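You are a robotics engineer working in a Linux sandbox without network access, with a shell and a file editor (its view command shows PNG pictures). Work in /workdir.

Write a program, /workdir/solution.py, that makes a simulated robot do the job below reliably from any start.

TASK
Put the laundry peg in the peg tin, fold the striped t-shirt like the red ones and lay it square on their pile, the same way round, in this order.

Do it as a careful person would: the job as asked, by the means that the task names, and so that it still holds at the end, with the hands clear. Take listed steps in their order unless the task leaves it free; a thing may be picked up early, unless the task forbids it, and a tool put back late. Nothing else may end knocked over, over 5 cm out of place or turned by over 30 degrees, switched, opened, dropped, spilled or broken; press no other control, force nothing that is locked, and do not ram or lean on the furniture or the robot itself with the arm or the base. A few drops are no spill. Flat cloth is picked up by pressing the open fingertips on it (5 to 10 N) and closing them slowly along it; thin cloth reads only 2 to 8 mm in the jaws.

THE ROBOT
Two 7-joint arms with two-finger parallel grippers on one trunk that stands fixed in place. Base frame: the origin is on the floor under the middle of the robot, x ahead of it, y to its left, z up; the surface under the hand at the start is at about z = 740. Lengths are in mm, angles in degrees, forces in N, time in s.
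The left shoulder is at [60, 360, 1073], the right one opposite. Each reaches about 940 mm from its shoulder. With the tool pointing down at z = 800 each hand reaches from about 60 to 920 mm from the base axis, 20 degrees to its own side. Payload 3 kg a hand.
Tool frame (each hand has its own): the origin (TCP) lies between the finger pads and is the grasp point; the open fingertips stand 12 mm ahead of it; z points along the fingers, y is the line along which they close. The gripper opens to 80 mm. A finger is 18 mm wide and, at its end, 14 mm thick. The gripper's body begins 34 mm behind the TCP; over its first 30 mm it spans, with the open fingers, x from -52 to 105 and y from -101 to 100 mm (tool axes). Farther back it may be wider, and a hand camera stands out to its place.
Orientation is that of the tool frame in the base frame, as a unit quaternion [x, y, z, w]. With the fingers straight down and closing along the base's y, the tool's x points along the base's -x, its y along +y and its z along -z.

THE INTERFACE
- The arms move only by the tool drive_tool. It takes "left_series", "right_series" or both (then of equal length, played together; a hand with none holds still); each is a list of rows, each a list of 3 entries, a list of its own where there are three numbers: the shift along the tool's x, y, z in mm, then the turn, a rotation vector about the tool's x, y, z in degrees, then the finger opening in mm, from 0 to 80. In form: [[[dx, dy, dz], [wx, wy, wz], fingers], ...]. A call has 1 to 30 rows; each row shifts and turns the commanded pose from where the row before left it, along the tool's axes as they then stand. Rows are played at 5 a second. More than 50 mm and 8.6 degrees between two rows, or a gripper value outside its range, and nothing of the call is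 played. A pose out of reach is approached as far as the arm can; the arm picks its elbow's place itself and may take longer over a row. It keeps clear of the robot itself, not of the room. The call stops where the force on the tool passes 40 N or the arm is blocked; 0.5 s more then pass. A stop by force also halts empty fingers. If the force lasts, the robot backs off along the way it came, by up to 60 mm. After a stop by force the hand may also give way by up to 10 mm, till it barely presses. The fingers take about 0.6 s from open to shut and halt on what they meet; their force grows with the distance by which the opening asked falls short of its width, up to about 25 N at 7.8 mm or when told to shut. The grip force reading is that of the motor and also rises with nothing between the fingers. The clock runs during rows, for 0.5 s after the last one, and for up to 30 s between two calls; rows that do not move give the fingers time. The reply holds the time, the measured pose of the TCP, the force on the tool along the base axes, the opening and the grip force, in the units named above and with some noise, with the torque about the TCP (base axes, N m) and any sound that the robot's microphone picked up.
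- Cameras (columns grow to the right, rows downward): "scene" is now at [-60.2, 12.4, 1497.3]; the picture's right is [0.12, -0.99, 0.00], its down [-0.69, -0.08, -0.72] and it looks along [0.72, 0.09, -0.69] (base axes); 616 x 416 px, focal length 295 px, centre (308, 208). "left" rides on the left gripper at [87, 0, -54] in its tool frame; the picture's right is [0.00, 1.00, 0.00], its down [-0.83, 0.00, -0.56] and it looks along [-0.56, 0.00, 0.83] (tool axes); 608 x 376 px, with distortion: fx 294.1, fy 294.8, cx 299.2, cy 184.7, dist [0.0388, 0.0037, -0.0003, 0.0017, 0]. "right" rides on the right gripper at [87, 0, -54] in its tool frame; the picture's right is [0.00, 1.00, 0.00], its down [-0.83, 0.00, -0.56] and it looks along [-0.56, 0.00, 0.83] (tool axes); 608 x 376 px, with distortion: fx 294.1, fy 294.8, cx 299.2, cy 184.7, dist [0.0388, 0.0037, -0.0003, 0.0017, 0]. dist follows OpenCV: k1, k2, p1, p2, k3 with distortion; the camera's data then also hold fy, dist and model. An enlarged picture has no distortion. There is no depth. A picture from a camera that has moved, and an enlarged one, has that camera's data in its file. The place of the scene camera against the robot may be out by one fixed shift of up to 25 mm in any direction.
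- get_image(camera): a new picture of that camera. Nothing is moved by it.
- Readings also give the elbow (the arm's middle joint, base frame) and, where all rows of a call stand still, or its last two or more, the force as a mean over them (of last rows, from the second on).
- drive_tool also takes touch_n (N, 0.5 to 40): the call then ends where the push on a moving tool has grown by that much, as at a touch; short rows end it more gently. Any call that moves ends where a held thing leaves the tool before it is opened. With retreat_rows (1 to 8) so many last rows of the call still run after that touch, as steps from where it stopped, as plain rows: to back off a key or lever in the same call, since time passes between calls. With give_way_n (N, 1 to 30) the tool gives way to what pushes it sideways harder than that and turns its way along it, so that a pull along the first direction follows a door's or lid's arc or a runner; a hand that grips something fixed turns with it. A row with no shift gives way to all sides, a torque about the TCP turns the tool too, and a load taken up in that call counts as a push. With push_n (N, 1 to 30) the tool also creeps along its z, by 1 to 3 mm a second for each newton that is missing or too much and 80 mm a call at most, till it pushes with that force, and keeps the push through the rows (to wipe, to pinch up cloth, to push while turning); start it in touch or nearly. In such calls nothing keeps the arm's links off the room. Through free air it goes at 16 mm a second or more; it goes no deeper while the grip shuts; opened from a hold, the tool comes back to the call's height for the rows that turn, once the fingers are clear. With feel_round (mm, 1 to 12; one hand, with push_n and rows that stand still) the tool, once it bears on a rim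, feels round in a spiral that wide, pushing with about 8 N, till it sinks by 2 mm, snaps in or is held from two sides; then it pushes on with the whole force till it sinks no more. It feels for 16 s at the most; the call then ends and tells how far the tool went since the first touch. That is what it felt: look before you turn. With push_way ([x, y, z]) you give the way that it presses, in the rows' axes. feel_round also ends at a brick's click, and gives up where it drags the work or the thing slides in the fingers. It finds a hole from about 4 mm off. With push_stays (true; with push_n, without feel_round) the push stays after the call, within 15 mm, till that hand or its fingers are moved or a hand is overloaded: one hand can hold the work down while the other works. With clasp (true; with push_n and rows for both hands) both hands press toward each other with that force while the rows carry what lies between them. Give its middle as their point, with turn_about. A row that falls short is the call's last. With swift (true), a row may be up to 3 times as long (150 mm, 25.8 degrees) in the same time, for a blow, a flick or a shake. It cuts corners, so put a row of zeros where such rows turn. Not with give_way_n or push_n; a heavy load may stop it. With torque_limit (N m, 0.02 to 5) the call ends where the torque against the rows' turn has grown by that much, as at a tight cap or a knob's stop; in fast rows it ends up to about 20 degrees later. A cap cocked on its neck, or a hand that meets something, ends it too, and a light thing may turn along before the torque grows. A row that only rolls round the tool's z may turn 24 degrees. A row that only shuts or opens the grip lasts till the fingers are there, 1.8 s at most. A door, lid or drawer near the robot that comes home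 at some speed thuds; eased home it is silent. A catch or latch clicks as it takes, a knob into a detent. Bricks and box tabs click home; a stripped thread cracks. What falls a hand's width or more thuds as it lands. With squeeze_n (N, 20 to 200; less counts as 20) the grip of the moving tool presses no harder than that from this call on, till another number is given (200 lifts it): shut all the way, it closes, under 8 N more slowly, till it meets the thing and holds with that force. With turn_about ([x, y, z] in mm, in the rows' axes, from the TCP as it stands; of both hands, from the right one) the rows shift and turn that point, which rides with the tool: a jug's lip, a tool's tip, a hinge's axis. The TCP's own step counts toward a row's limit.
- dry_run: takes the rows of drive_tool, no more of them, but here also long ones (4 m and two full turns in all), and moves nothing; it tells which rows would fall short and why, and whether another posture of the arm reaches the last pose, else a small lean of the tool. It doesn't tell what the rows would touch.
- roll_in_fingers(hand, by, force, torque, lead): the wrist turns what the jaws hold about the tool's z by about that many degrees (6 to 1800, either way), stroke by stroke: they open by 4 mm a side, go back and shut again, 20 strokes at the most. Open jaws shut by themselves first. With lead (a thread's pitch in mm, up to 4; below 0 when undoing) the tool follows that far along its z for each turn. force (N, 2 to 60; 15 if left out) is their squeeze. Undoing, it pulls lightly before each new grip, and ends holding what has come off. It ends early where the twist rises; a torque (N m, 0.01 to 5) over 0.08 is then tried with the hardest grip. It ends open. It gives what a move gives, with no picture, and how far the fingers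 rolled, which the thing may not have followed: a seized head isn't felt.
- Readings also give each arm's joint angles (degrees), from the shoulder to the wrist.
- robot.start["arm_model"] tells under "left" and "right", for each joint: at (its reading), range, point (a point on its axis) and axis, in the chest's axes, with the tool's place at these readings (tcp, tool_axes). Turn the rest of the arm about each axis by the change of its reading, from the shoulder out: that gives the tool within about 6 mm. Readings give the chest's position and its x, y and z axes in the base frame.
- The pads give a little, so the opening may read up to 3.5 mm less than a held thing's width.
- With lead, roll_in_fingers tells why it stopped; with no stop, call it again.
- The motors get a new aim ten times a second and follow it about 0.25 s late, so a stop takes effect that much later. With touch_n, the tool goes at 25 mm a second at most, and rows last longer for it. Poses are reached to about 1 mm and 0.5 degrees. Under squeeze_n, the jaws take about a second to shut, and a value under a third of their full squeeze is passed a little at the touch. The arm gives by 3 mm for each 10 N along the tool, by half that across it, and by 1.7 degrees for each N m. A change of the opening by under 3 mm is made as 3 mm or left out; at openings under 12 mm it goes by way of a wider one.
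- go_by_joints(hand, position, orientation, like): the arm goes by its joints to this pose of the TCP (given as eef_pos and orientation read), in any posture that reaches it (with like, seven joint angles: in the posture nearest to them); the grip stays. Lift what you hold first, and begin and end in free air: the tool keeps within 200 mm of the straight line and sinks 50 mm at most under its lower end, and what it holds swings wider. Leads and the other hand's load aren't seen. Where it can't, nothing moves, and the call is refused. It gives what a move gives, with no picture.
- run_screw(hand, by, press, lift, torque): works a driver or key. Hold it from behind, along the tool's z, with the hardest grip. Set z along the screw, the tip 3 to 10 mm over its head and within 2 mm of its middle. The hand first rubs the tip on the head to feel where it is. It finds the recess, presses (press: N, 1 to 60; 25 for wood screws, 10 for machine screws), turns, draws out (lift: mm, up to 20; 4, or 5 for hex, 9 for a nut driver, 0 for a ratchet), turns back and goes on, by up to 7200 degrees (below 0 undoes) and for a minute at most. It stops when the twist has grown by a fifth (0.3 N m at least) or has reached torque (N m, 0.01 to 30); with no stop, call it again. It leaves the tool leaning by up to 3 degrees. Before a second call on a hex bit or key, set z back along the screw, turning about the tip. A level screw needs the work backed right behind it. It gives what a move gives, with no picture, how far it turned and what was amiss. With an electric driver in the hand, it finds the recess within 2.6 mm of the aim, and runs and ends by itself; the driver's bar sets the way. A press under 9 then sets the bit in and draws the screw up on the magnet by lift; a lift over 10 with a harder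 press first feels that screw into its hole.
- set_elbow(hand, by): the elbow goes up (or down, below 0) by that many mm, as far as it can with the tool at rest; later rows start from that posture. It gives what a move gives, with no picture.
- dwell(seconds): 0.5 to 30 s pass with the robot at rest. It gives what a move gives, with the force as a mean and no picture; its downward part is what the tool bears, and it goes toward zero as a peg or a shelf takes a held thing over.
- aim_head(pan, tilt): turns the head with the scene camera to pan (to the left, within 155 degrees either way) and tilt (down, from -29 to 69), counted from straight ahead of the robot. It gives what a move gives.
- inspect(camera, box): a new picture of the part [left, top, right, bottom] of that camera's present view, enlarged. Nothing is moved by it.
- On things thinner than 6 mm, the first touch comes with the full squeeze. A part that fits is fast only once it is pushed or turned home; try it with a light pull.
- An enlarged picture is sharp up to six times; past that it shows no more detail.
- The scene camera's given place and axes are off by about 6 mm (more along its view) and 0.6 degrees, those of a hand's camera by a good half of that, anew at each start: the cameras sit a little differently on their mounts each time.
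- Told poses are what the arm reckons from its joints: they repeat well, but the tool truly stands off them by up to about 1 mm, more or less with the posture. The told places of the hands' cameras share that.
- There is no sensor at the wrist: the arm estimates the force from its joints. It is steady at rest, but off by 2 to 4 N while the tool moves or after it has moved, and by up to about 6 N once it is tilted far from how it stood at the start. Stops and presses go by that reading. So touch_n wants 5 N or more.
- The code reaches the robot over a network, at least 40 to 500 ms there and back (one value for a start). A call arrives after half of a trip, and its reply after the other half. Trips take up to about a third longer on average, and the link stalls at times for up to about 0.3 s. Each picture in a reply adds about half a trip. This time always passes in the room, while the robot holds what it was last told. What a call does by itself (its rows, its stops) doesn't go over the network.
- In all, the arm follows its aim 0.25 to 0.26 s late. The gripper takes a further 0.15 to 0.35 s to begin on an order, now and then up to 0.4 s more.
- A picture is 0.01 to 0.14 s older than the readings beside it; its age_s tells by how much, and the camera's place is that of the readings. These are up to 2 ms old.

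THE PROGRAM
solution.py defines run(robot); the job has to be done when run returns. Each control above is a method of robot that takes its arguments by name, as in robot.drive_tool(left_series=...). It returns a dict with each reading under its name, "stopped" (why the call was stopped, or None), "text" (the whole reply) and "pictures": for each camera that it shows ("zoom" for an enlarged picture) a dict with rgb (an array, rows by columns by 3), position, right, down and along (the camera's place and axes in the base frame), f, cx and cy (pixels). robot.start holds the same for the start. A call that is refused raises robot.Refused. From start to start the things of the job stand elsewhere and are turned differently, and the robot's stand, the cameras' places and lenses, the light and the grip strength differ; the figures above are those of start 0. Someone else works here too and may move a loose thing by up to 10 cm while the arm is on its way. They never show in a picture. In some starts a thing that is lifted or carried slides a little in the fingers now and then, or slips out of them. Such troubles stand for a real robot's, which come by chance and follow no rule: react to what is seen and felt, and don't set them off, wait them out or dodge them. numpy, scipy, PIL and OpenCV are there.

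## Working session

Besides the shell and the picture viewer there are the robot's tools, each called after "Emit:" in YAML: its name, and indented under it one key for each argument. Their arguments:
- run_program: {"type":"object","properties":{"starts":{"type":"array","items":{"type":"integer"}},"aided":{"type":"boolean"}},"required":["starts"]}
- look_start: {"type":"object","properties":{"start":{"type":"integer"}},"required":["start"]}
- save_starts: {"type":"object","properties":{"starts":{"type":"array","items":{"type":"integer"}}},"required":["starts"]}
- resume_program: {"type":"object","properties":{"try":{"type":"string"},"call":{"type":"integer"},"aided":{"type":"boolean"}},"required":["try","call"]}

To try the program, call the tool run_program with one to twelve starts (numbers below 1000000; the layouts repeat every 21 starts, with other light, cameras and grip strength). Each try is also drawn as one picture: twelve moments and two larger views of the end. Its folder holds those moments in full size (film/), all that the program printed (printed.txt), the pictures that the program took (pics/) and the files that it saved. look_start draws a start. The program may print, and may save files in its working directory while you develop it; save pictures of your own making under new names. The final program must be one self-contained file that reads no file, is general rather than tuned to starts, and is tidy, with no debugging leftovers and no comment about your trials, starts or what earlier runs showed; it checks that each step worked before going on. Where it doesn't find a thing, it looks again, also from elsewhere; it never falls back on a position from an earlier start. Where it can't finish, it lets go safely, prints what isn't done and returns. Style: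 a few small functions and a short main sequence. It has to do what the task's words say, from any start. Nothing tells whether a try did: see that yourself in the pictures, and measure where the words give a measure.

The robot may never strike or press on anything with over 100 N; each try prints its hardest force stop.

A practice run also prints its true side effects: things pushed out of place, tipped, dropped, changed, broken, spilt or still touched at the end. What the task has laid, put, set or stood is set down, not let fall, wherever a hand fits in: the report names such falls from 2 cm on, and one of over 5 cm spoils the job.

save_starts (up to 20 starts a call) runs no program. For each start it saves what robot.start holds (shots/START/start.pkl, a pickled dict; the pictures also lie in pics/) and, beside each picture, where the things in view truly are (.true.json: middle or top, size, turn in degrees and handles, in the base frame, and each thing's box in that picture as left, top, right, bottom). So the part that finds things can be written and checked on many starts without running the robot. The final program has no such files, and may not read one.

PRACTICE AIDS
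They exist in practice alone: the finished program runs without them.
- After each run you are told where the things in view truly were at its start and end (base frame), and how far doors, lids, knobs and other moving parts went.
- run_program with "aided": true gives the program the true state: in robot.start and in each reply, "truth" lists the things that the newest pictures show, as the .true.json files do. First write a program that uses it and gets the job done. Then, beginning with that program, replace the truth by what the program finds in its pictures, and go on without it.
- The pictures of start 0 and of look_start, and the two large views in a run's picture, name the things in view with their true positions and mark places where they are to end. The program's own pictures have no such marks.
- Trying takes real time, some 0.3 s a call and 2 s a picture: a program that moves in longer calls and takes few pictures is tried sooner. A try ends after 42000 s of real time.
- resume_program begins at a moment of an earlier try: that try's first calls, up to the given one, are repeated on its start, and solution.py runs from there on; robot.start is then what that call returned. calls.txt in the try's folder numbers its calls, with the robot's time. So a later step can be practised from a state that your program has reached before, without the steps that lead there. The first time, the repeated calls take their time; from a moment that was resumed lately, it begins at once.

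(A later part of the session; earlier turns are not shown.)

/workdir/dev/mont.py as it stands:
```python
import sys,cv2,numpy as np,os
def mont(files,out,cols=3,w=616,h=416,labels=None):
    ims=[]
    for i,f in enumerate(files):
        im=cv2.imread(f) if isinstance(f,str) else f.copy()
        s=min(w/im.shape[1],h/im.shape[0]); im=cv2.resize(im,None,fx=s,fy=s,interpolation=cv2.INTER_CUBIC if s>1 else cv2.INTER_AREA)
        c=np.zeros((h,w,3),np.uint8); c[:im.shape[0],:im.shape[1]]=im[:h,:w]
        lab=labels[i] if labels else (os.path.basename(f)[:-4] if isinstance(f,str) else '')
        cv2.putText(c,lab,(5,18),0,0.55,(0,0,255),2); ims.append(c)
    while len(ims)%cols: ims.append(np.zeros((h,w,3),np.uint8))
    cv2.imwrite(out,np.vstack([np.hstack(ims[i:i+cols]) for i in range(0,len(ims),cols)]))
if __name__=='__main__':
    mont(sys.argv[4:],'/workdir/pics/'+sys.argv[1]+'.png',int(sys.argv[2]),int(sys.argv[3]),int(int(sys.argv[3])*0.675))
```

```bash
cd /workdir; python3 dev/story.py runs/019_start{25,28,30,32,34,36} | grep -v "take_far_corner [lr]" | cut -c1-110
```

```text
===== runs/019_start25
  #42/59 v12 pinch_corner (right,[657.6,149.0])
  #50/79 v14 437 0.32 [[253,316],[-147,139]] d250 b 2.4/26 2.1/26
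  #50/79 regrip keep  right 
  #59/98 v16 373 0.65 [[143,290],[-141,152]] d306 b 2.2/26 2.1/26
  #70/131 v18 443 0.33 [[253,340],[-147,157]] d250 b 4.0/6 1.9/26
  #70/131 regrip keep  left 
  #79/150 v20 392 0.24 [[241,346],[143,6]] d404 F 4.0/6 4.0/26
  #79/150 LAY False
  #85/164 v21 fit_far_half (Lie([564.8,-197.0],84.0),0.97)
  #85/164 v21 near_fold ([39.2,49.1],2.89)
  #89/172 pinched 1.9/26
  #91/177 v22 373 0.16 [[184,378],[149,0]] d446 b 1.9/26 2.5/26
  #91/177 LAY True
  #97/189 v23 fit_far_half (Lie([619.6,-180.2],85.1),1)
  #97/189 v23 near_fold ([92.4,119.6],3.67)
  #100/194 pinched 1.8/22 3.1/26
  #102/199 v24 374 0.16 [[205,365],[155,-6]] d432 F 1.8/21 3.1/26
  #102/199 LAY True
  #108/212 v25 fit_far_half (Lie([613.9,-210.2],87.5),0.77)
  #108/212 v25 near_fold ([82.2,101.1],1.63)
  #111/217 !!!! pinch_far_side it slipped out of the fingers 0.0/5 2.2/26
  #121/250 !!!! hang_taut stopped in row 7 (left hand): the held thing left the too 0.0/20 2.2/26
  #131/280 v28 477 0.20 [[160,372],[-160,32]] d278 b 4.3/8 2.2/26
  #141/301 v30 490 0.31 [[187,353],[-148,27]] d264 b 4.3/26 2.2/26
  #141/301 regrip keep  right 
  #151/327 v32 369 0.21 [[203,352],[125,0]] d446 b 3.8/26 2.2/25
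  #151/327 LAY False
  #157/340 v33 fit_far_half (Lie([610.0,-169.7],83.6),0.93)
  #157/340 v33 near_fold ([78.9,120.5],11.60)
===== runs/019_start28
  #42/54 !!!! pinch_corner it slipped out of the fingers 0.0/34
  #48/65 v13 pinch_corner (right,[667.0,90.8])
  #56/89 v15 364 0.31 [[172,372],[-98,157]] d264 b 4.7/8 1.9/44
  #56/89 regrip keep  left 
  #65/108 v17 396 0.35 [[104,365],[166,30]] d320 F 4.7/8 3.4/44
  #65/108 LAY False
  #71/120 v18 fit_far_half (Lie([545.1,-209.2],88.9),0.24)
  #71/120 v18 near_fold ([-1.9,39.1],4.62)
  #74/124 pinched 1.9/29 2.2/44
  #76/129 v19 316 0.16 [[190,296],[136,-6]] d432 b 1.6/29 2.2/44
  #76/129 LAY True
  #82/142 v20 fit_far_half (Lie([637.4,-221.0],89.4),0.80)
  #82/142 v20 near_fold ([110.6,123.6],9.86)
  #85/147 pinched 2.5/18 2.2/44
  #87/153 v21 385 0.21 [[199,359],[143,6]] d432 F 2.5/18 2.2/44
  #87/153 LAY True
  #93/165 v22 fit_far_half (Lie([611.2,-193.8],86.3),0.64)
  #93/165 v22 near_fold ([86.9,121.2],3.73)
  #96/170 pinched 2.5/21 2.2/44
  #98/175 v23 371 0.18 [[166,372],[118,6]] d446 b 2.2/22 2.2/44
  #98/175 LAY True
  #104/189 v24 fit_far_half (Lie([610.3,-189.5],86.0),0.80)
  #104/189 v24 near_fold ([87.9,108.9],3.27)
  #107/194 !!!! pinch_far_side it slipped out of the fingers 4.7/0 2.2/44
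  #116/221 v26 517 0.33 [[66,414],[-130,12]] d250 b 2.2/44 2.2/44
  #116/221 regrip keep  right 
  #125/242 v28 302 0.30 [[131,6],[-160,39]] d418 b 2.5/44 2.2/44
  #125/242 regrip keep  left 
  #134/265 v30 509 0.20 [[155,6],[-193,341]] d278 b 2.5/45 4.7/7
  #134/265 regrip keep  left 
  #143/282 v32 364 0.19 [[119,-6],[175,341]] d390 F 2.5/44 1.9/44
  #143/282 LAY False
  #149/295 v33 fit_far_half (Lie([615.1,168.8],-85.5),0.92)
  #149/295 v33 near_fold ([104.0,105.0],5.79)
  #152/300 pinched 2.2/44 1.9/17
  #154/305 v34 384 0.17 [[166,6],[215,346]] d432 b 2.2/44 1.9/17
  #154/305 LAY True
  #160/317 v35 fit_far_half (Lie([605.8,178.3],-84.6),1)
  #160/317 v35 near_fold ([76.3,110.7],4.46)
  #163/322 pinched 1.9/44 2.2/15
  #165/327 v36 366 0.20 [[160,30],[205,353]] d446 F 1.9/44 2.2/14
  #165/327 LAY True
===== runs/019_start30
  #42/61 v12 pinch_corner (right,[652.7,19.1])
  #50/80 v14 374 0.28 [[223,273],[-141,170]] d250 F 4.8/37 2.5/37
  #50/80 regrip keep  left 
  #57/92 !!!! regrip it slipped out of the fingers 0.0/26
  #67/121 v17 470 0.76 [[187,329],[-147,102]] d152 b 4.8/37 3.0/37
  #78/154 v19 510 0.61 [[217,346],[-147,101]] d152 b 4.5/7 3.0/37
  #89/185 v21 520 0.28 [[178,366],[-166,8]] d264 b 4.0/13 3.0/37
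  #100/218 v23 520 0.29 [[178,372],[-166,2]] d278 b 4.0/12 3.5/7
  #100/218 regrip keep  right 
  #109/234 v25 381 0.16 [[178,378],[154,0]] d418 b 2.0/37 3.5/6
  #109/234 LAY False
  #115/247 v26 fit_far_half (Lie([607.2,-185.5],82.9),0.83)
  #115/247 v26 near_fold ([71.7,112.2],3.89)
  #118/252 pinched 2.0/38 3.2/36
  #120/258 v27 368 0.15 [[221,352],[154,0]] d432 F 2.0/37 3.2/37
  #120/258 LAY True
  #126/270 v28 fit_far_half (Lie([630.1,-259.1],86.5),0.85)
  #126/270 v28 near_fold ([100.2,122.1],4.80)
  #129/275 pinched 2.8/38 2.0/37
  #131/281 v29 359 0.14 [[187,365],[160,6]] d446 b 2.8/37 2.0/37
  #131/281 LAY True
  #137/293 v30 fit_far_half (Lie([635.7,-210.9],90.0),1)
  #137/293 v30 near_fold ([96.8,104.9],4.74)
  #140/298 pinched 2.2/21 2.0/36
  #142/303 v31 374 0.20 [[205,365],[160,0]] d446 F 2.0/21 2.0/37
  #142/303 LAY True
  #148/316 v32 fit_far_half (Lie([632.6,-231.0],88.9),0.98)
  #148/316 v32 near_fold ([92.9,106.2],4.31)
  #151/321 pinched 2.0/19 2.0/37
  #153/326 fold_in_half 88.89
  #154/328 v33 outline_of ([633.7,-11.7],422,208,90)
  #161/345 lay_on_pile False
  #162/348 v34 outline_of ([636.1,76.3],242,216,90)
  #174/374 v36 outline_of ([787.4,-463.8],284.26,203.65,45)
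  #174/374 v36 overhang 92.84
  #174/374 v36 stray_corner (80.17,[-85.0,-18.6],[-78.5,-98.5])
  #174/374 draw_corner ([757.9,-487.3],22
  #178/381 !!!! draw_corner it slipped out of the fingers 0.0/29
  #178/381 !!!! lay_on_pile it slipped out of the fingers 0.0/29
  #178/381 let_go .
===== runs/019_start32
  #42/56 v12 pinch_corner (right,[616.4,87.0])
  #50/79 v14 360 0.38 [[126,361],[-98,145]] d250 b 4.7/3 2.3/18
  #50/79 regrip keep  left 
  #54/87 !!!! regrip the striped t-shirt is not in view 79.6/0
  #54/87 let_go .
  #64/108 v16 pinch_corner (right,[671.1,31.3])
  #65/109 !!!! take_far_corner stopped in row 4 (right hand): the held thing left  79.7/0 0.0/11
  #71/123 v17 pinch_corner (right,[668.4,38.7])
  #79/144 v19 348 0.42 [[86,156],[-169,297]] d180 b 4.8/28 4.0/27
  #79/144 regrip keep  right 
  #88/161 v21 310 0.49 [[18,67],[28,371]] d250 b 2.1/28 4.0/27
  #98/185 v23 536 0.26 [[149,-6],[-236,338]] d306 b 1.8/28 3.2/28
  #98/185 regrip keep  left 
  #107/202 v25 402 0.36 [[136,-6],[96,399]] d362 b 1.8/28 2.2/28
  #107/202 regrip keep  left 
  #116/225 v27 500 0.27 [[154,55],[-134,388]] d236 b 1.8/28 4.2/5
  #126/252 v29 517 0.31 [[154,30],[-122,400]] d236 F 1.8/28 3.8/5
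  #136/275 v31 516 0.32 [[160,0],[-122,364]] d236 b 1.8/28 3.6/28
  #136/275 regrip keep  left 
  #145/296 v33 405 0.34 [[143,-6],[102,399]] d362 F 1.8/28 2.2/28
  #145/296 regrip keep  left 
  #154/316 v35 508 0.26 [[160,43],[-134,386]] d236 b 1.8/28 3.3/28
  #164/339 v37 517 0.38 [[166,0],[-87,372]] d208 b 1.8/28 4.3/28
  #164/339 regrip keep  left 
===== runs/019_start34
  #42/57 v12 pinch_corner (left,[720.5,150.5])
  #51/85 v14 393 0.34 [[162,379],[-218,276]] d362 b 2.4/37 4.7/10
  #51/85 regrip keep  left 
  #60/104 v16 548 0.32 [[215,334],[-166,2]] d264 b 2.4/37 1.9/37
  #60/104 regrip keep  right 
  #70/127 v18 374 0.29 [[179,327],[154,12]] d376 F 2.2/36 1.9/37
  #70/127 LAY False
  #76/139 v19 fit_far_half (Lie([590.4,-150.7],86.9),0.43)
  #76/139 v19 near_fold ([70.7,81.8],7.36)
  #79/145 pinched 2.3/16 2.2/37
  #81/151 v20 388 0.20 [[209,352],[160,-6]] d446 b 2.2/15 2.2/37
  #81/151 LAY True
  #87/163 v21 fit_far_half (Lie([607.0,-163.9],85.7),0.74)
  #87/163 v21 near_fold ([77.7,112.5],4.18)
  #90/168 pinched 2.0/37 2.2/35
  #92/174 v22 369 0.23 [[181,359],[142,-6]] d446 F 2.0/37 2.2/35
  #92/174 LAY True
  #98/186 v23 fit_far_half (Lie([613.4,-178.3],86.6),0.57)
  #98/186 v23 near_fold ([92.4,106.8],4.25)
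  #101/191 pinched 2.4/14 2.5/37
  #103/196 v24 361 0.19 [[221,322],[166,6]] d446 b 2.4/14 2.5/37
  #103/196 LAY True
  #109/209 v25 fit_far_half (Lie([608.4,-177.3],86.6),0.85)
  #109/209 v25 near_fold ([84.2,99.4],3.05)
  #112/213 pinched 1.9/35 2.5/37
  #114/219 v26 383 0.17 [[184,360],[166,-6]] d446 F 1.9/35 2.4/37
  #114/219 LAY True
  #120/232 v27 fit_far_half (Lie([624.4,-186.2],93.3),0.67)
  #120/232 v27 near_fold ([102.3,75.6],2.55)
  #123/238 pinched 2.5/19 2.2/37
  #125/243 v28 370 0.20 [[203,340],[160,12]] d432 b 2.4/19 2.2/37
  #125/243 LAY True
  #131/255 v29 fit_far_half (Lie([620.3,-172.0],89.5),0.58)
  #131/255 v29 near_fold ([97.3,91.9],2.98)
  #134/260 pinched 2.2/37 2.5/37
  #136/266 v30 381 0.17 [[193,353],[166,-6]] d432 F 2.2/37 2.5/37
  #136/266 LAY True
  #142/278 v31 fit_far_half (Lie([626.0,-197.3],96.0),0.70)
  #142/278 v31 near_fold ([100.2,55.7],3.77)
  #146/290 pinched 3.4/5
  #148/295 v32 360 0.17 [[187,329],[166,0]] d446 b 2.2/37 2.3/37
  #148/295 LAY True
  #154/308 v33 fit_far_half (Lie([620.9,-191.2],95.7),0.66)
  #154/308 v33 near_fold ([98.0,60.3],4.50)
  #157/313 pinched 3.2/18 2.2/37
  #159/318 v34 369 0.18 [[203,321],[166,-6]] d446 F 2.8/37 2.2/37
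  #159/318 LAY True
  #165/331 v35 fit_far_half (Lie([616.3,-181.7],90.5),0.70)
  #165/331 v35 near_fold ([90.1,88.1],2.65)
  #168/337 pinched 2.2/37 2.9/37
  #168/337 let_go .
===== runs/019_start36
  #42/63 v12 pinch_corner (right,[661.0,9.5])
  #50/86 v14 503 0.29 [[218,303],[-255,335]] d306 b 4.2/6 1.2/38
  #50/86 regrip keep  right 
  #59/108 v16 390 0.30 [[149,-6],[227,352]] d418 F 1.8/39 1.2/39
  #59/108 LAY False
  #61/112 !!!! lay_across stopped in row 15 (right hand): the held thing left the  1.8/39 0.0/30
  #70/140 v18 517 0.28 [[160,0],[-128,388]] d250 b 1.8/39 3.9/7
  #70/140 regrip keep  left 
  #79/158 v20 387 0.20 [[166,6],[156,391]] d404 b 1.8/39 2.1/39
  #79/158 LAY False
  #85/171 v21 fit_far_half (Lie([623.6,134.8],-84.7),0.84)
  #85/171 v21 near_fold ([101.3,119.1],6.14)
  #88/176 !!!! pinch_far_side it slipped out of the fingers 2.1/39 0.0/5
  #97/200 v23 521 0.24 [[166,24],[-105,384]] d236 b 2.1/39 3.0/39
  #97/200 regrip keep  left 
  #106/222 v25 324 0.19 [[166,0],[-166,0]] d432 F 2.1/39 3.3/5
  #106/222 regrip keep  right 
  #115/248 v27 534 0.32 [[167,321],[-166,-6]] d250 b 4.2/9 2.4/39
  #115/248 regrip keep  right 
  #124/270 v29 391 0.21 [[143,384],[143,-6]] d418 b 4.5/8 2.4/39
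  #124/270 LAY False
  #130/283 v30 fit_far_half (Lie([608.6,-166.2],84.3),1)
  #130/283 v30 near_fold ([63.6,126.6],10.56)
  #133/289 pinched 2.1/16 2.1/39
  #135/294 v31 375 0.16 [[205,365],[154,0]] d432 F 2.1/16 2.1/39
  #135/294 LAY True
  #141/307 v32 fit_far_half (Lie([613.9,-202.6],87.9),0.78)
  #141/307 v32 near_fold ([79.7,90.6],5.54)
  #144/313 pinched 2.1/39 2.4/39
  #146/318 fold_in_half 87.89
  #147/320 v33 outline_of ([631.1,14.0],419.41,195.64,89.67)
  #152/331 !!!! pinch_right_end it slipped out of the fingers 0.6/39 0.0/30
  #152/331 !!!! fold_in_half it slipped out of the fingers 0.6/39 0.0/30
  #152/331 let_go .
  #159/345 v34 pinch_corner (right,[550.3,207.4])
  #167/369 v36 463 0.30 [[166,18],[-107,347]] d250 b 4.5/9 3.6/39
```

```bash
cd /workdir; python3 dev/mont.py m 6 330 $(ls runs/019_start23/v*laid*.png runs/019_start23/v*fold_sides.png | sort) $(ls runs/019_start34/v*laid*.png runs/019_start34/v*fold_sides.png | sort)
```

```text
(no output)
```

View /workdir/pics/m.png

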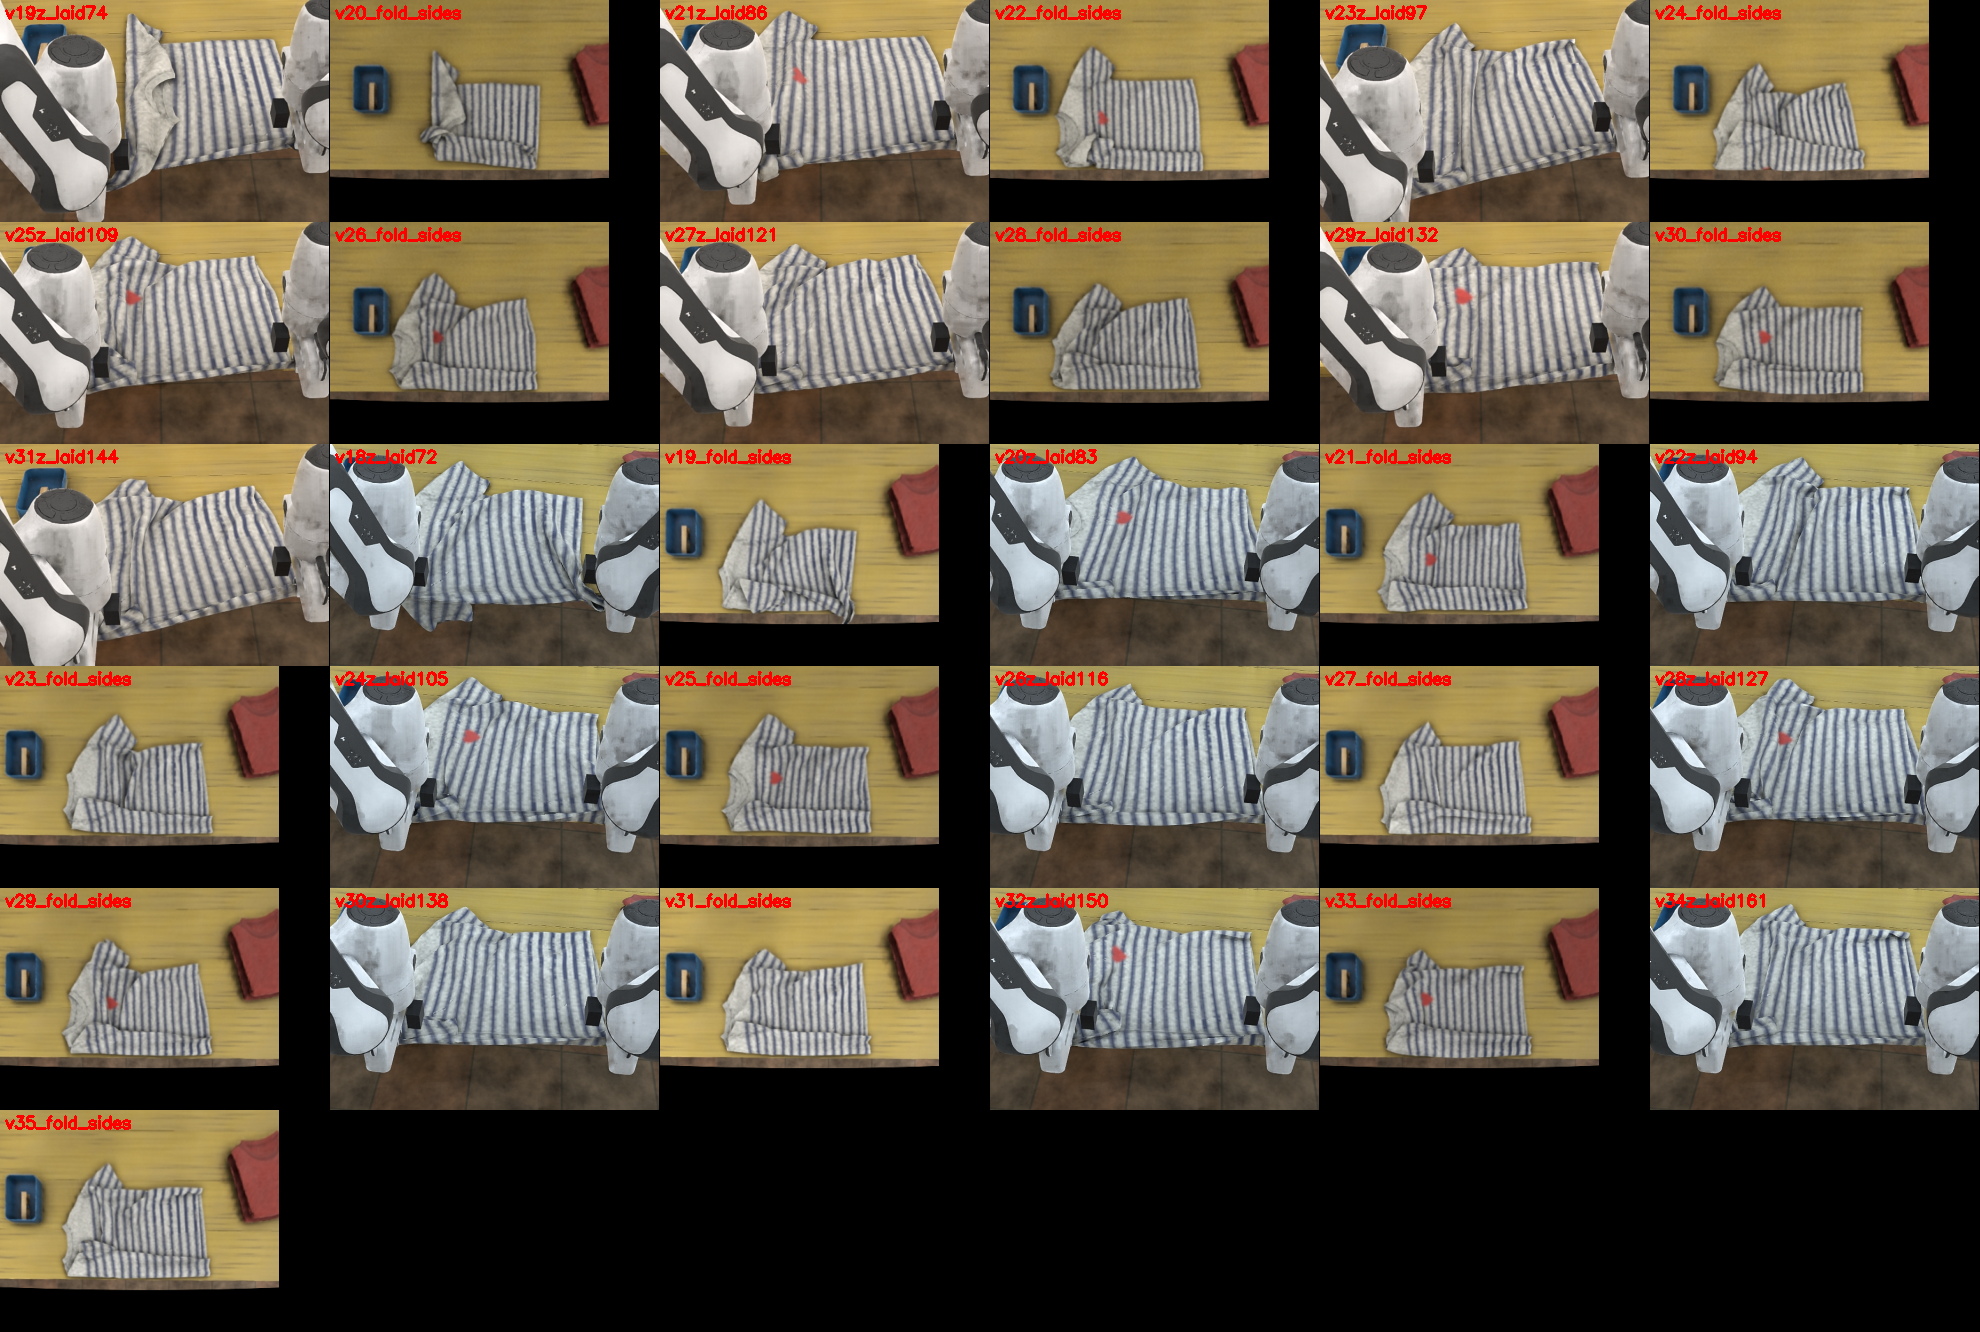

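```bash
cd /workdir; ls; wc -l src/*.py; cat src/a_head.py src/c_move.py
```

```text
__pycache__
dev
pics
runs
shots
solution.py
src
src_A
src_C
src_D
src_E
src_F
start0
   49 src/a_head.py
  269 src/b_see.py
  180 src/c_move.py
  583 src/d_job.py
 1081 total
"""Put the peg in the tin, then fold the striped t-shirt and lay it on the pile of red ones.

Lengths are in mm and angles in degrees, in the robot's base frame. Places on the shirt are
given as (u, v): u across from its centre line, v from the hem toward the collar.
"""
from collections import namedtuple

import cv2
import numpy as np
from scipy.spatial.transform import Rotation

TABLE = 740.0                      # height of the table top
TIPS = 12.0                        # the fingertips stand this far ahead of the TCP
SIDE = {'left': 1, 'right': -1}
OTHER = {'left': 'right', 'right': 'left'}
CAMERA = np.array([87.0, 0.0, -54.0])
HALF_OUTLINE = [(0, 0), (160, 0), (158, 252), (203, 246), (247, 325), (147, 385), (45, 424), (0, 412)]
OUTLINE = np.array(HALF_OUTLINE + [(-u, v) for u, v in HALF_OUTLINE[-2:0:-1]], float)
LENGTH, YOKE = 424.0, 320.0        # the shirt is plain from the yoke to the collar
CORNERS = {'hem': np.array([160.0, 0.0]), 'sleeve': np.array([247.0, 325.0])}
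POINTING = {'hem': np.array([0.707, -0.707]), 'sleeve': np.array([0.975, 0.222])}
FOLDED = (229.0, 189.0)            # length and width of a folded shirt
PILE_TOP = TABLE + 42


class Trouble(Exception):
    """A step did not work."""


class Slip(Trouble):
    """A hand that should hold something is empty."""


def unit(v):
    return np.asarray(v, float) / (np.linalg.norm(v) + 1e-9)


def heading(v):
    return np.degrees(np.arctan2(v[1], v[0]))


def way(angle):
    return np.array([np.cos(np.radians(angle)), np.sin(np.radians(angle))])


def wrap(angle, period=360):
    return (angle + period / 2) % period - period / 2


# ---------------------------------------------------------------- moving

Aim = namedtuple('Aim', 'place turn opening', defaults=[None])


def shoulder(hand):
    return np.array([60.0, 360.0 * SIDE[hand], 1073.0])


def outward(hand, place):
    return heading(np.asarray(place)[:2] - shoulder(hand)[:2])


def tilt(lean, toward):
    return Rotation.from_rotvec(lean * np.append(way(toward - 90), 0), degrees=True)


def upright(yaw, lean=0.0, toward=0.0):
    """Fingers down and closing across the heading yaw, then leant with their tips toward another heading."""
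    return tilt(lean, toward) * Rotation.from_euler('z', yaw, degrees=True) * Rotation.from_quat([0, 1, 0, 0])


def stretch(hand, aim):
    """How far the wrist is from the shoulder; the arm is straight at about 715."""
    fingers = aim.turn.apply([0, 0, 1])
    d = aim.place - 207 * fingers - shoulder(hand)
    return np.hypot(d @ fingers, np.linalg.norm(d - (d @ fingers) * fingers) - 88)


def first_in_reach(hand, aims, limit):
    aims = list(aims)
    return next((a for a in aims if stretch(hand, a) < limit), None) or min(aims, key=lambda a: stretch(hand, a))


def in_air(hand, place, yaw, opening=None, most=75):
    """The hand at this place, leaning outward no more than the reach asks for."""
    place = np.array(place, float)
    return first_in_reach(hand, (Aim(place, upright(yaw, lean, outward(hand, place)), opening)
                                 for lean in range(0, most + 1, 3)), 690)


def on_table(hand, spot, yaw):
    """The hand with both fingertips level on the table: it turns off the yaw asked if leaning isn't enough."""
    place, out = np.append(spot, TABLE + TIPS), outward(hand, spot)
    yaws = [out + np.clip(wrap(yaw - out), -limit, limit) for limit in range(180, -1, -10)]
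    return first_in_reach(hand, (Aim(place, upright(yaw, lean, yaw + np.clip(wrap(out - yaw), -10, 10)))
                                 for yaw in yaws for lean in range(0, 21, 2)), 704)


def side_by_side(far, places):
    """Both hands close together, leaning away from each other; the far one has its camera toward the other."""
    near = OTHER[far]
    axis = heading(places[far] - places[near])
    duck = np.clip((places[near][2] - 830) / 5, 0, 15)          # the near wrist has to pass under the far arm
    leans = {far: [(apart, 0) for apart in range(-20, 0, 2)] + [(0, lean) for lean in range(0, 76, 2)],
             near: [(20, lean) for lean in np.arange(duck, 76, 2)]}
    return {hand: first_in_reach(hand, (Aim(places[hand], tilt(lean, outward(hand, places[hand])) * upright(yaw, apart, yaw))
                                        for apart, lean in leans[hand]), 702)
            for hand, yaw in ((far, axis), (near, axis + 30 * SIDE[far]))}


def farthest_x(hand, y, radius):
    return shoulder(hand)[0] + np.sqrt(radius ** 2 - (y - shoulder(hand)[1]) ** 2)


def raised(aim, by, opening=None):
    return Aim(aim.place + [0, 0, by], aim.turn, opening)


def looking_at(hand, spot, height, yaw=0.0):
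    """The hand with its camera this high over the table and looking down at the spot."""
    def aim(lean):
        turn = upright(yaw, -lean, yaw)
        ray = turn.apply([-0.40, 0, 0.92])
        return Aim(np.append(spot, TABLE) + ray * height / ray[2] - turn.apply(CAMERA), turn, 80)
    return first_in_reach(hand, map(aim, np.arange(min(15, (height - 170) / 20), -31, -3)), 690)


RESHUT = True


class Arms:
    def __init__(self, robot):
        self.robot, self.readings = robot, dict(robot.start)
        self.opening = {hand: 80.0 for hand in SIDE}
        self.camera = robot.start['pictures']['scene']

    def call(self, control, **arguments):
        reply = getattr(self.robot, control)(**arguments)
        self.readings.update(reply)
        return reply

    def now(self, hand):
        return Aim(np.array(self.readings[hand + '_eef_pos']), Rotation.from_quat(self.readings[hand + '_orientation']))

    def width(self, hand):
        return self.readings[hand + '_width']

    def squeeze(self, hand):
        return self.readings[hand + '_grasp_force']

    def holds(self, hand):
        return self.opening[hand] == 0 and self.width(hand) > 0.9 and self.squeeze(hand) > 1.2

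    def holding(self):
        return [hand for hand in SIDE if self.holds(hand)]

    def move(self, paths, step=47.0, rest=0, **options):
        """Take the hands together through their aims. Returns whether a touch that was asked for ended it."""
        paths = {hand: [path] if isinstance(path, Aim) else path for hand, path in paths.items()}
        at, rows = {hand: self.now(hand) for hand in paths}, {hand: [] for hand in paths}
        swing = 17.0 if step > 50 else 8.4
        for leg in range(max(map(len, paths.values()))):
            to = {hand: path[min(leg, len(path) - 1)] for hand, path in paths.items()}
            shift = {hand: to[hand].place - at[hand].place for hand in paths}
            turn = {hand: (at[hand].turn.inv() * to[hand].turn).as_rotvec(degrees=True) for hand in paths}
            count = int(max(max(np.linalg.norm(shift[h]) / step, np.linalg.norm(turn[h]) / swing) for h in paths)) + 1
            for hand in paths:
                if to[hand].opening is not None:
                    self.opening[hand] = float(to[hand].opening)
                for row in range(count):
                    axes = at[hand].turn * Rotation.from_rotvec(turn[hand] * row / count, degrees=True)
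                    rows[hand].append([axes.inv().apply(shift[hand] / count).tolist(),
                                       (turn[hand] / count).tolist(), self.opening[hand]])
            at = to
        for hand in paths:
            rows[hand] += [[[0, 0, 0], [0, 0, 0], self.opening[hand]]] * rest
        if step > 50:
            options['swift'] = True
        for first in range(0, len(rows[next(iter(rows))]), 30):
            stopped = self.call('drive_tool', **{h + '_series': r[first:first + 30] for h, r in rows.items()},
                                **options)['stopped']
            if stopped and 'touch_n' in options and 'asked' in stopped:
                return True
            if stopped:
                raise (Slip if 'held thing left' in stopped else Trouble)(stopped)
        return False

    def travel(self, paths):
        """A brisk move through free air."""
        self.move(paths, step=95.0, rest=1)

    def carry(self, paths, **options):
        """A move that checks that every hand that was shut still holds something afterwards."""
        touched = self.move(paths, **options)
        if any(self.opening[hand] == 0 and not self.holds(hand) for hand in paths):
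            raise Slip('it slipped out of the fingers')
        return touched

    def pinch(self, aims, opening, height=10, shifts=None):
        """Press the open fingertips on cloth that is about this high at most, and shut them along it."""
        self.move({hand: [raised(aim, height + z, opening) for z in (65, 65, 25, 0)] for hand, aim in aims.items()}, step=95)
        paths = {hand: [self.now(hand)] * (3 + int(height / 5)) for hand in aims}
        for hand, path in paths.items():
            path.append(Aim(path[0].place + np.append(shifts[hand] if shifts else (0, 0), 0), path[0].turn, 0))
        self.carry(paths, push_n=7)
        weak = [hand for hand in aims if self.squeeze(hand) < 13]
        if weak and RESHUT:
            self.carry({hand: [raised(self.now(hand), 2, opening) for opening in (12, 12, 0)] for hand in weak}, rest=2)

    def unwind(self, hand, aim):
        """Go there with the elbow up again, if it has drifted to where it gets in the other arm's way."""
        if np.abs(self.readings[hand + '_joint angles'][2:5:2]).max() > 25:
            try:
                self.call('go_by_joints', hand=hand, position=aim.place.tolist(), orientation=aim.turn.as_quat().tolist(),
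                          like=[-26, -35, 0, 150, 0, 60, -26])
            except self.robot.Refused:
                pass

    def picture(self, camera):
        return self.call('get_image', camera=camera)['pictures'][camera]

    def scene(self, corners):
        """The scene camera's enlarged picture of the room between these points."""
        col, row = project(self.camera, corners)
        rows, cols = self.camera['rgb'].shape[:2]
        box = np.clip([col.min(), row.min(), col.max(), row.max()], 0, [cols, rows] * 2)
        return self.call('inspect', camera='scene', box=box.astype(int).tolist())['pictures']['zoom']
```

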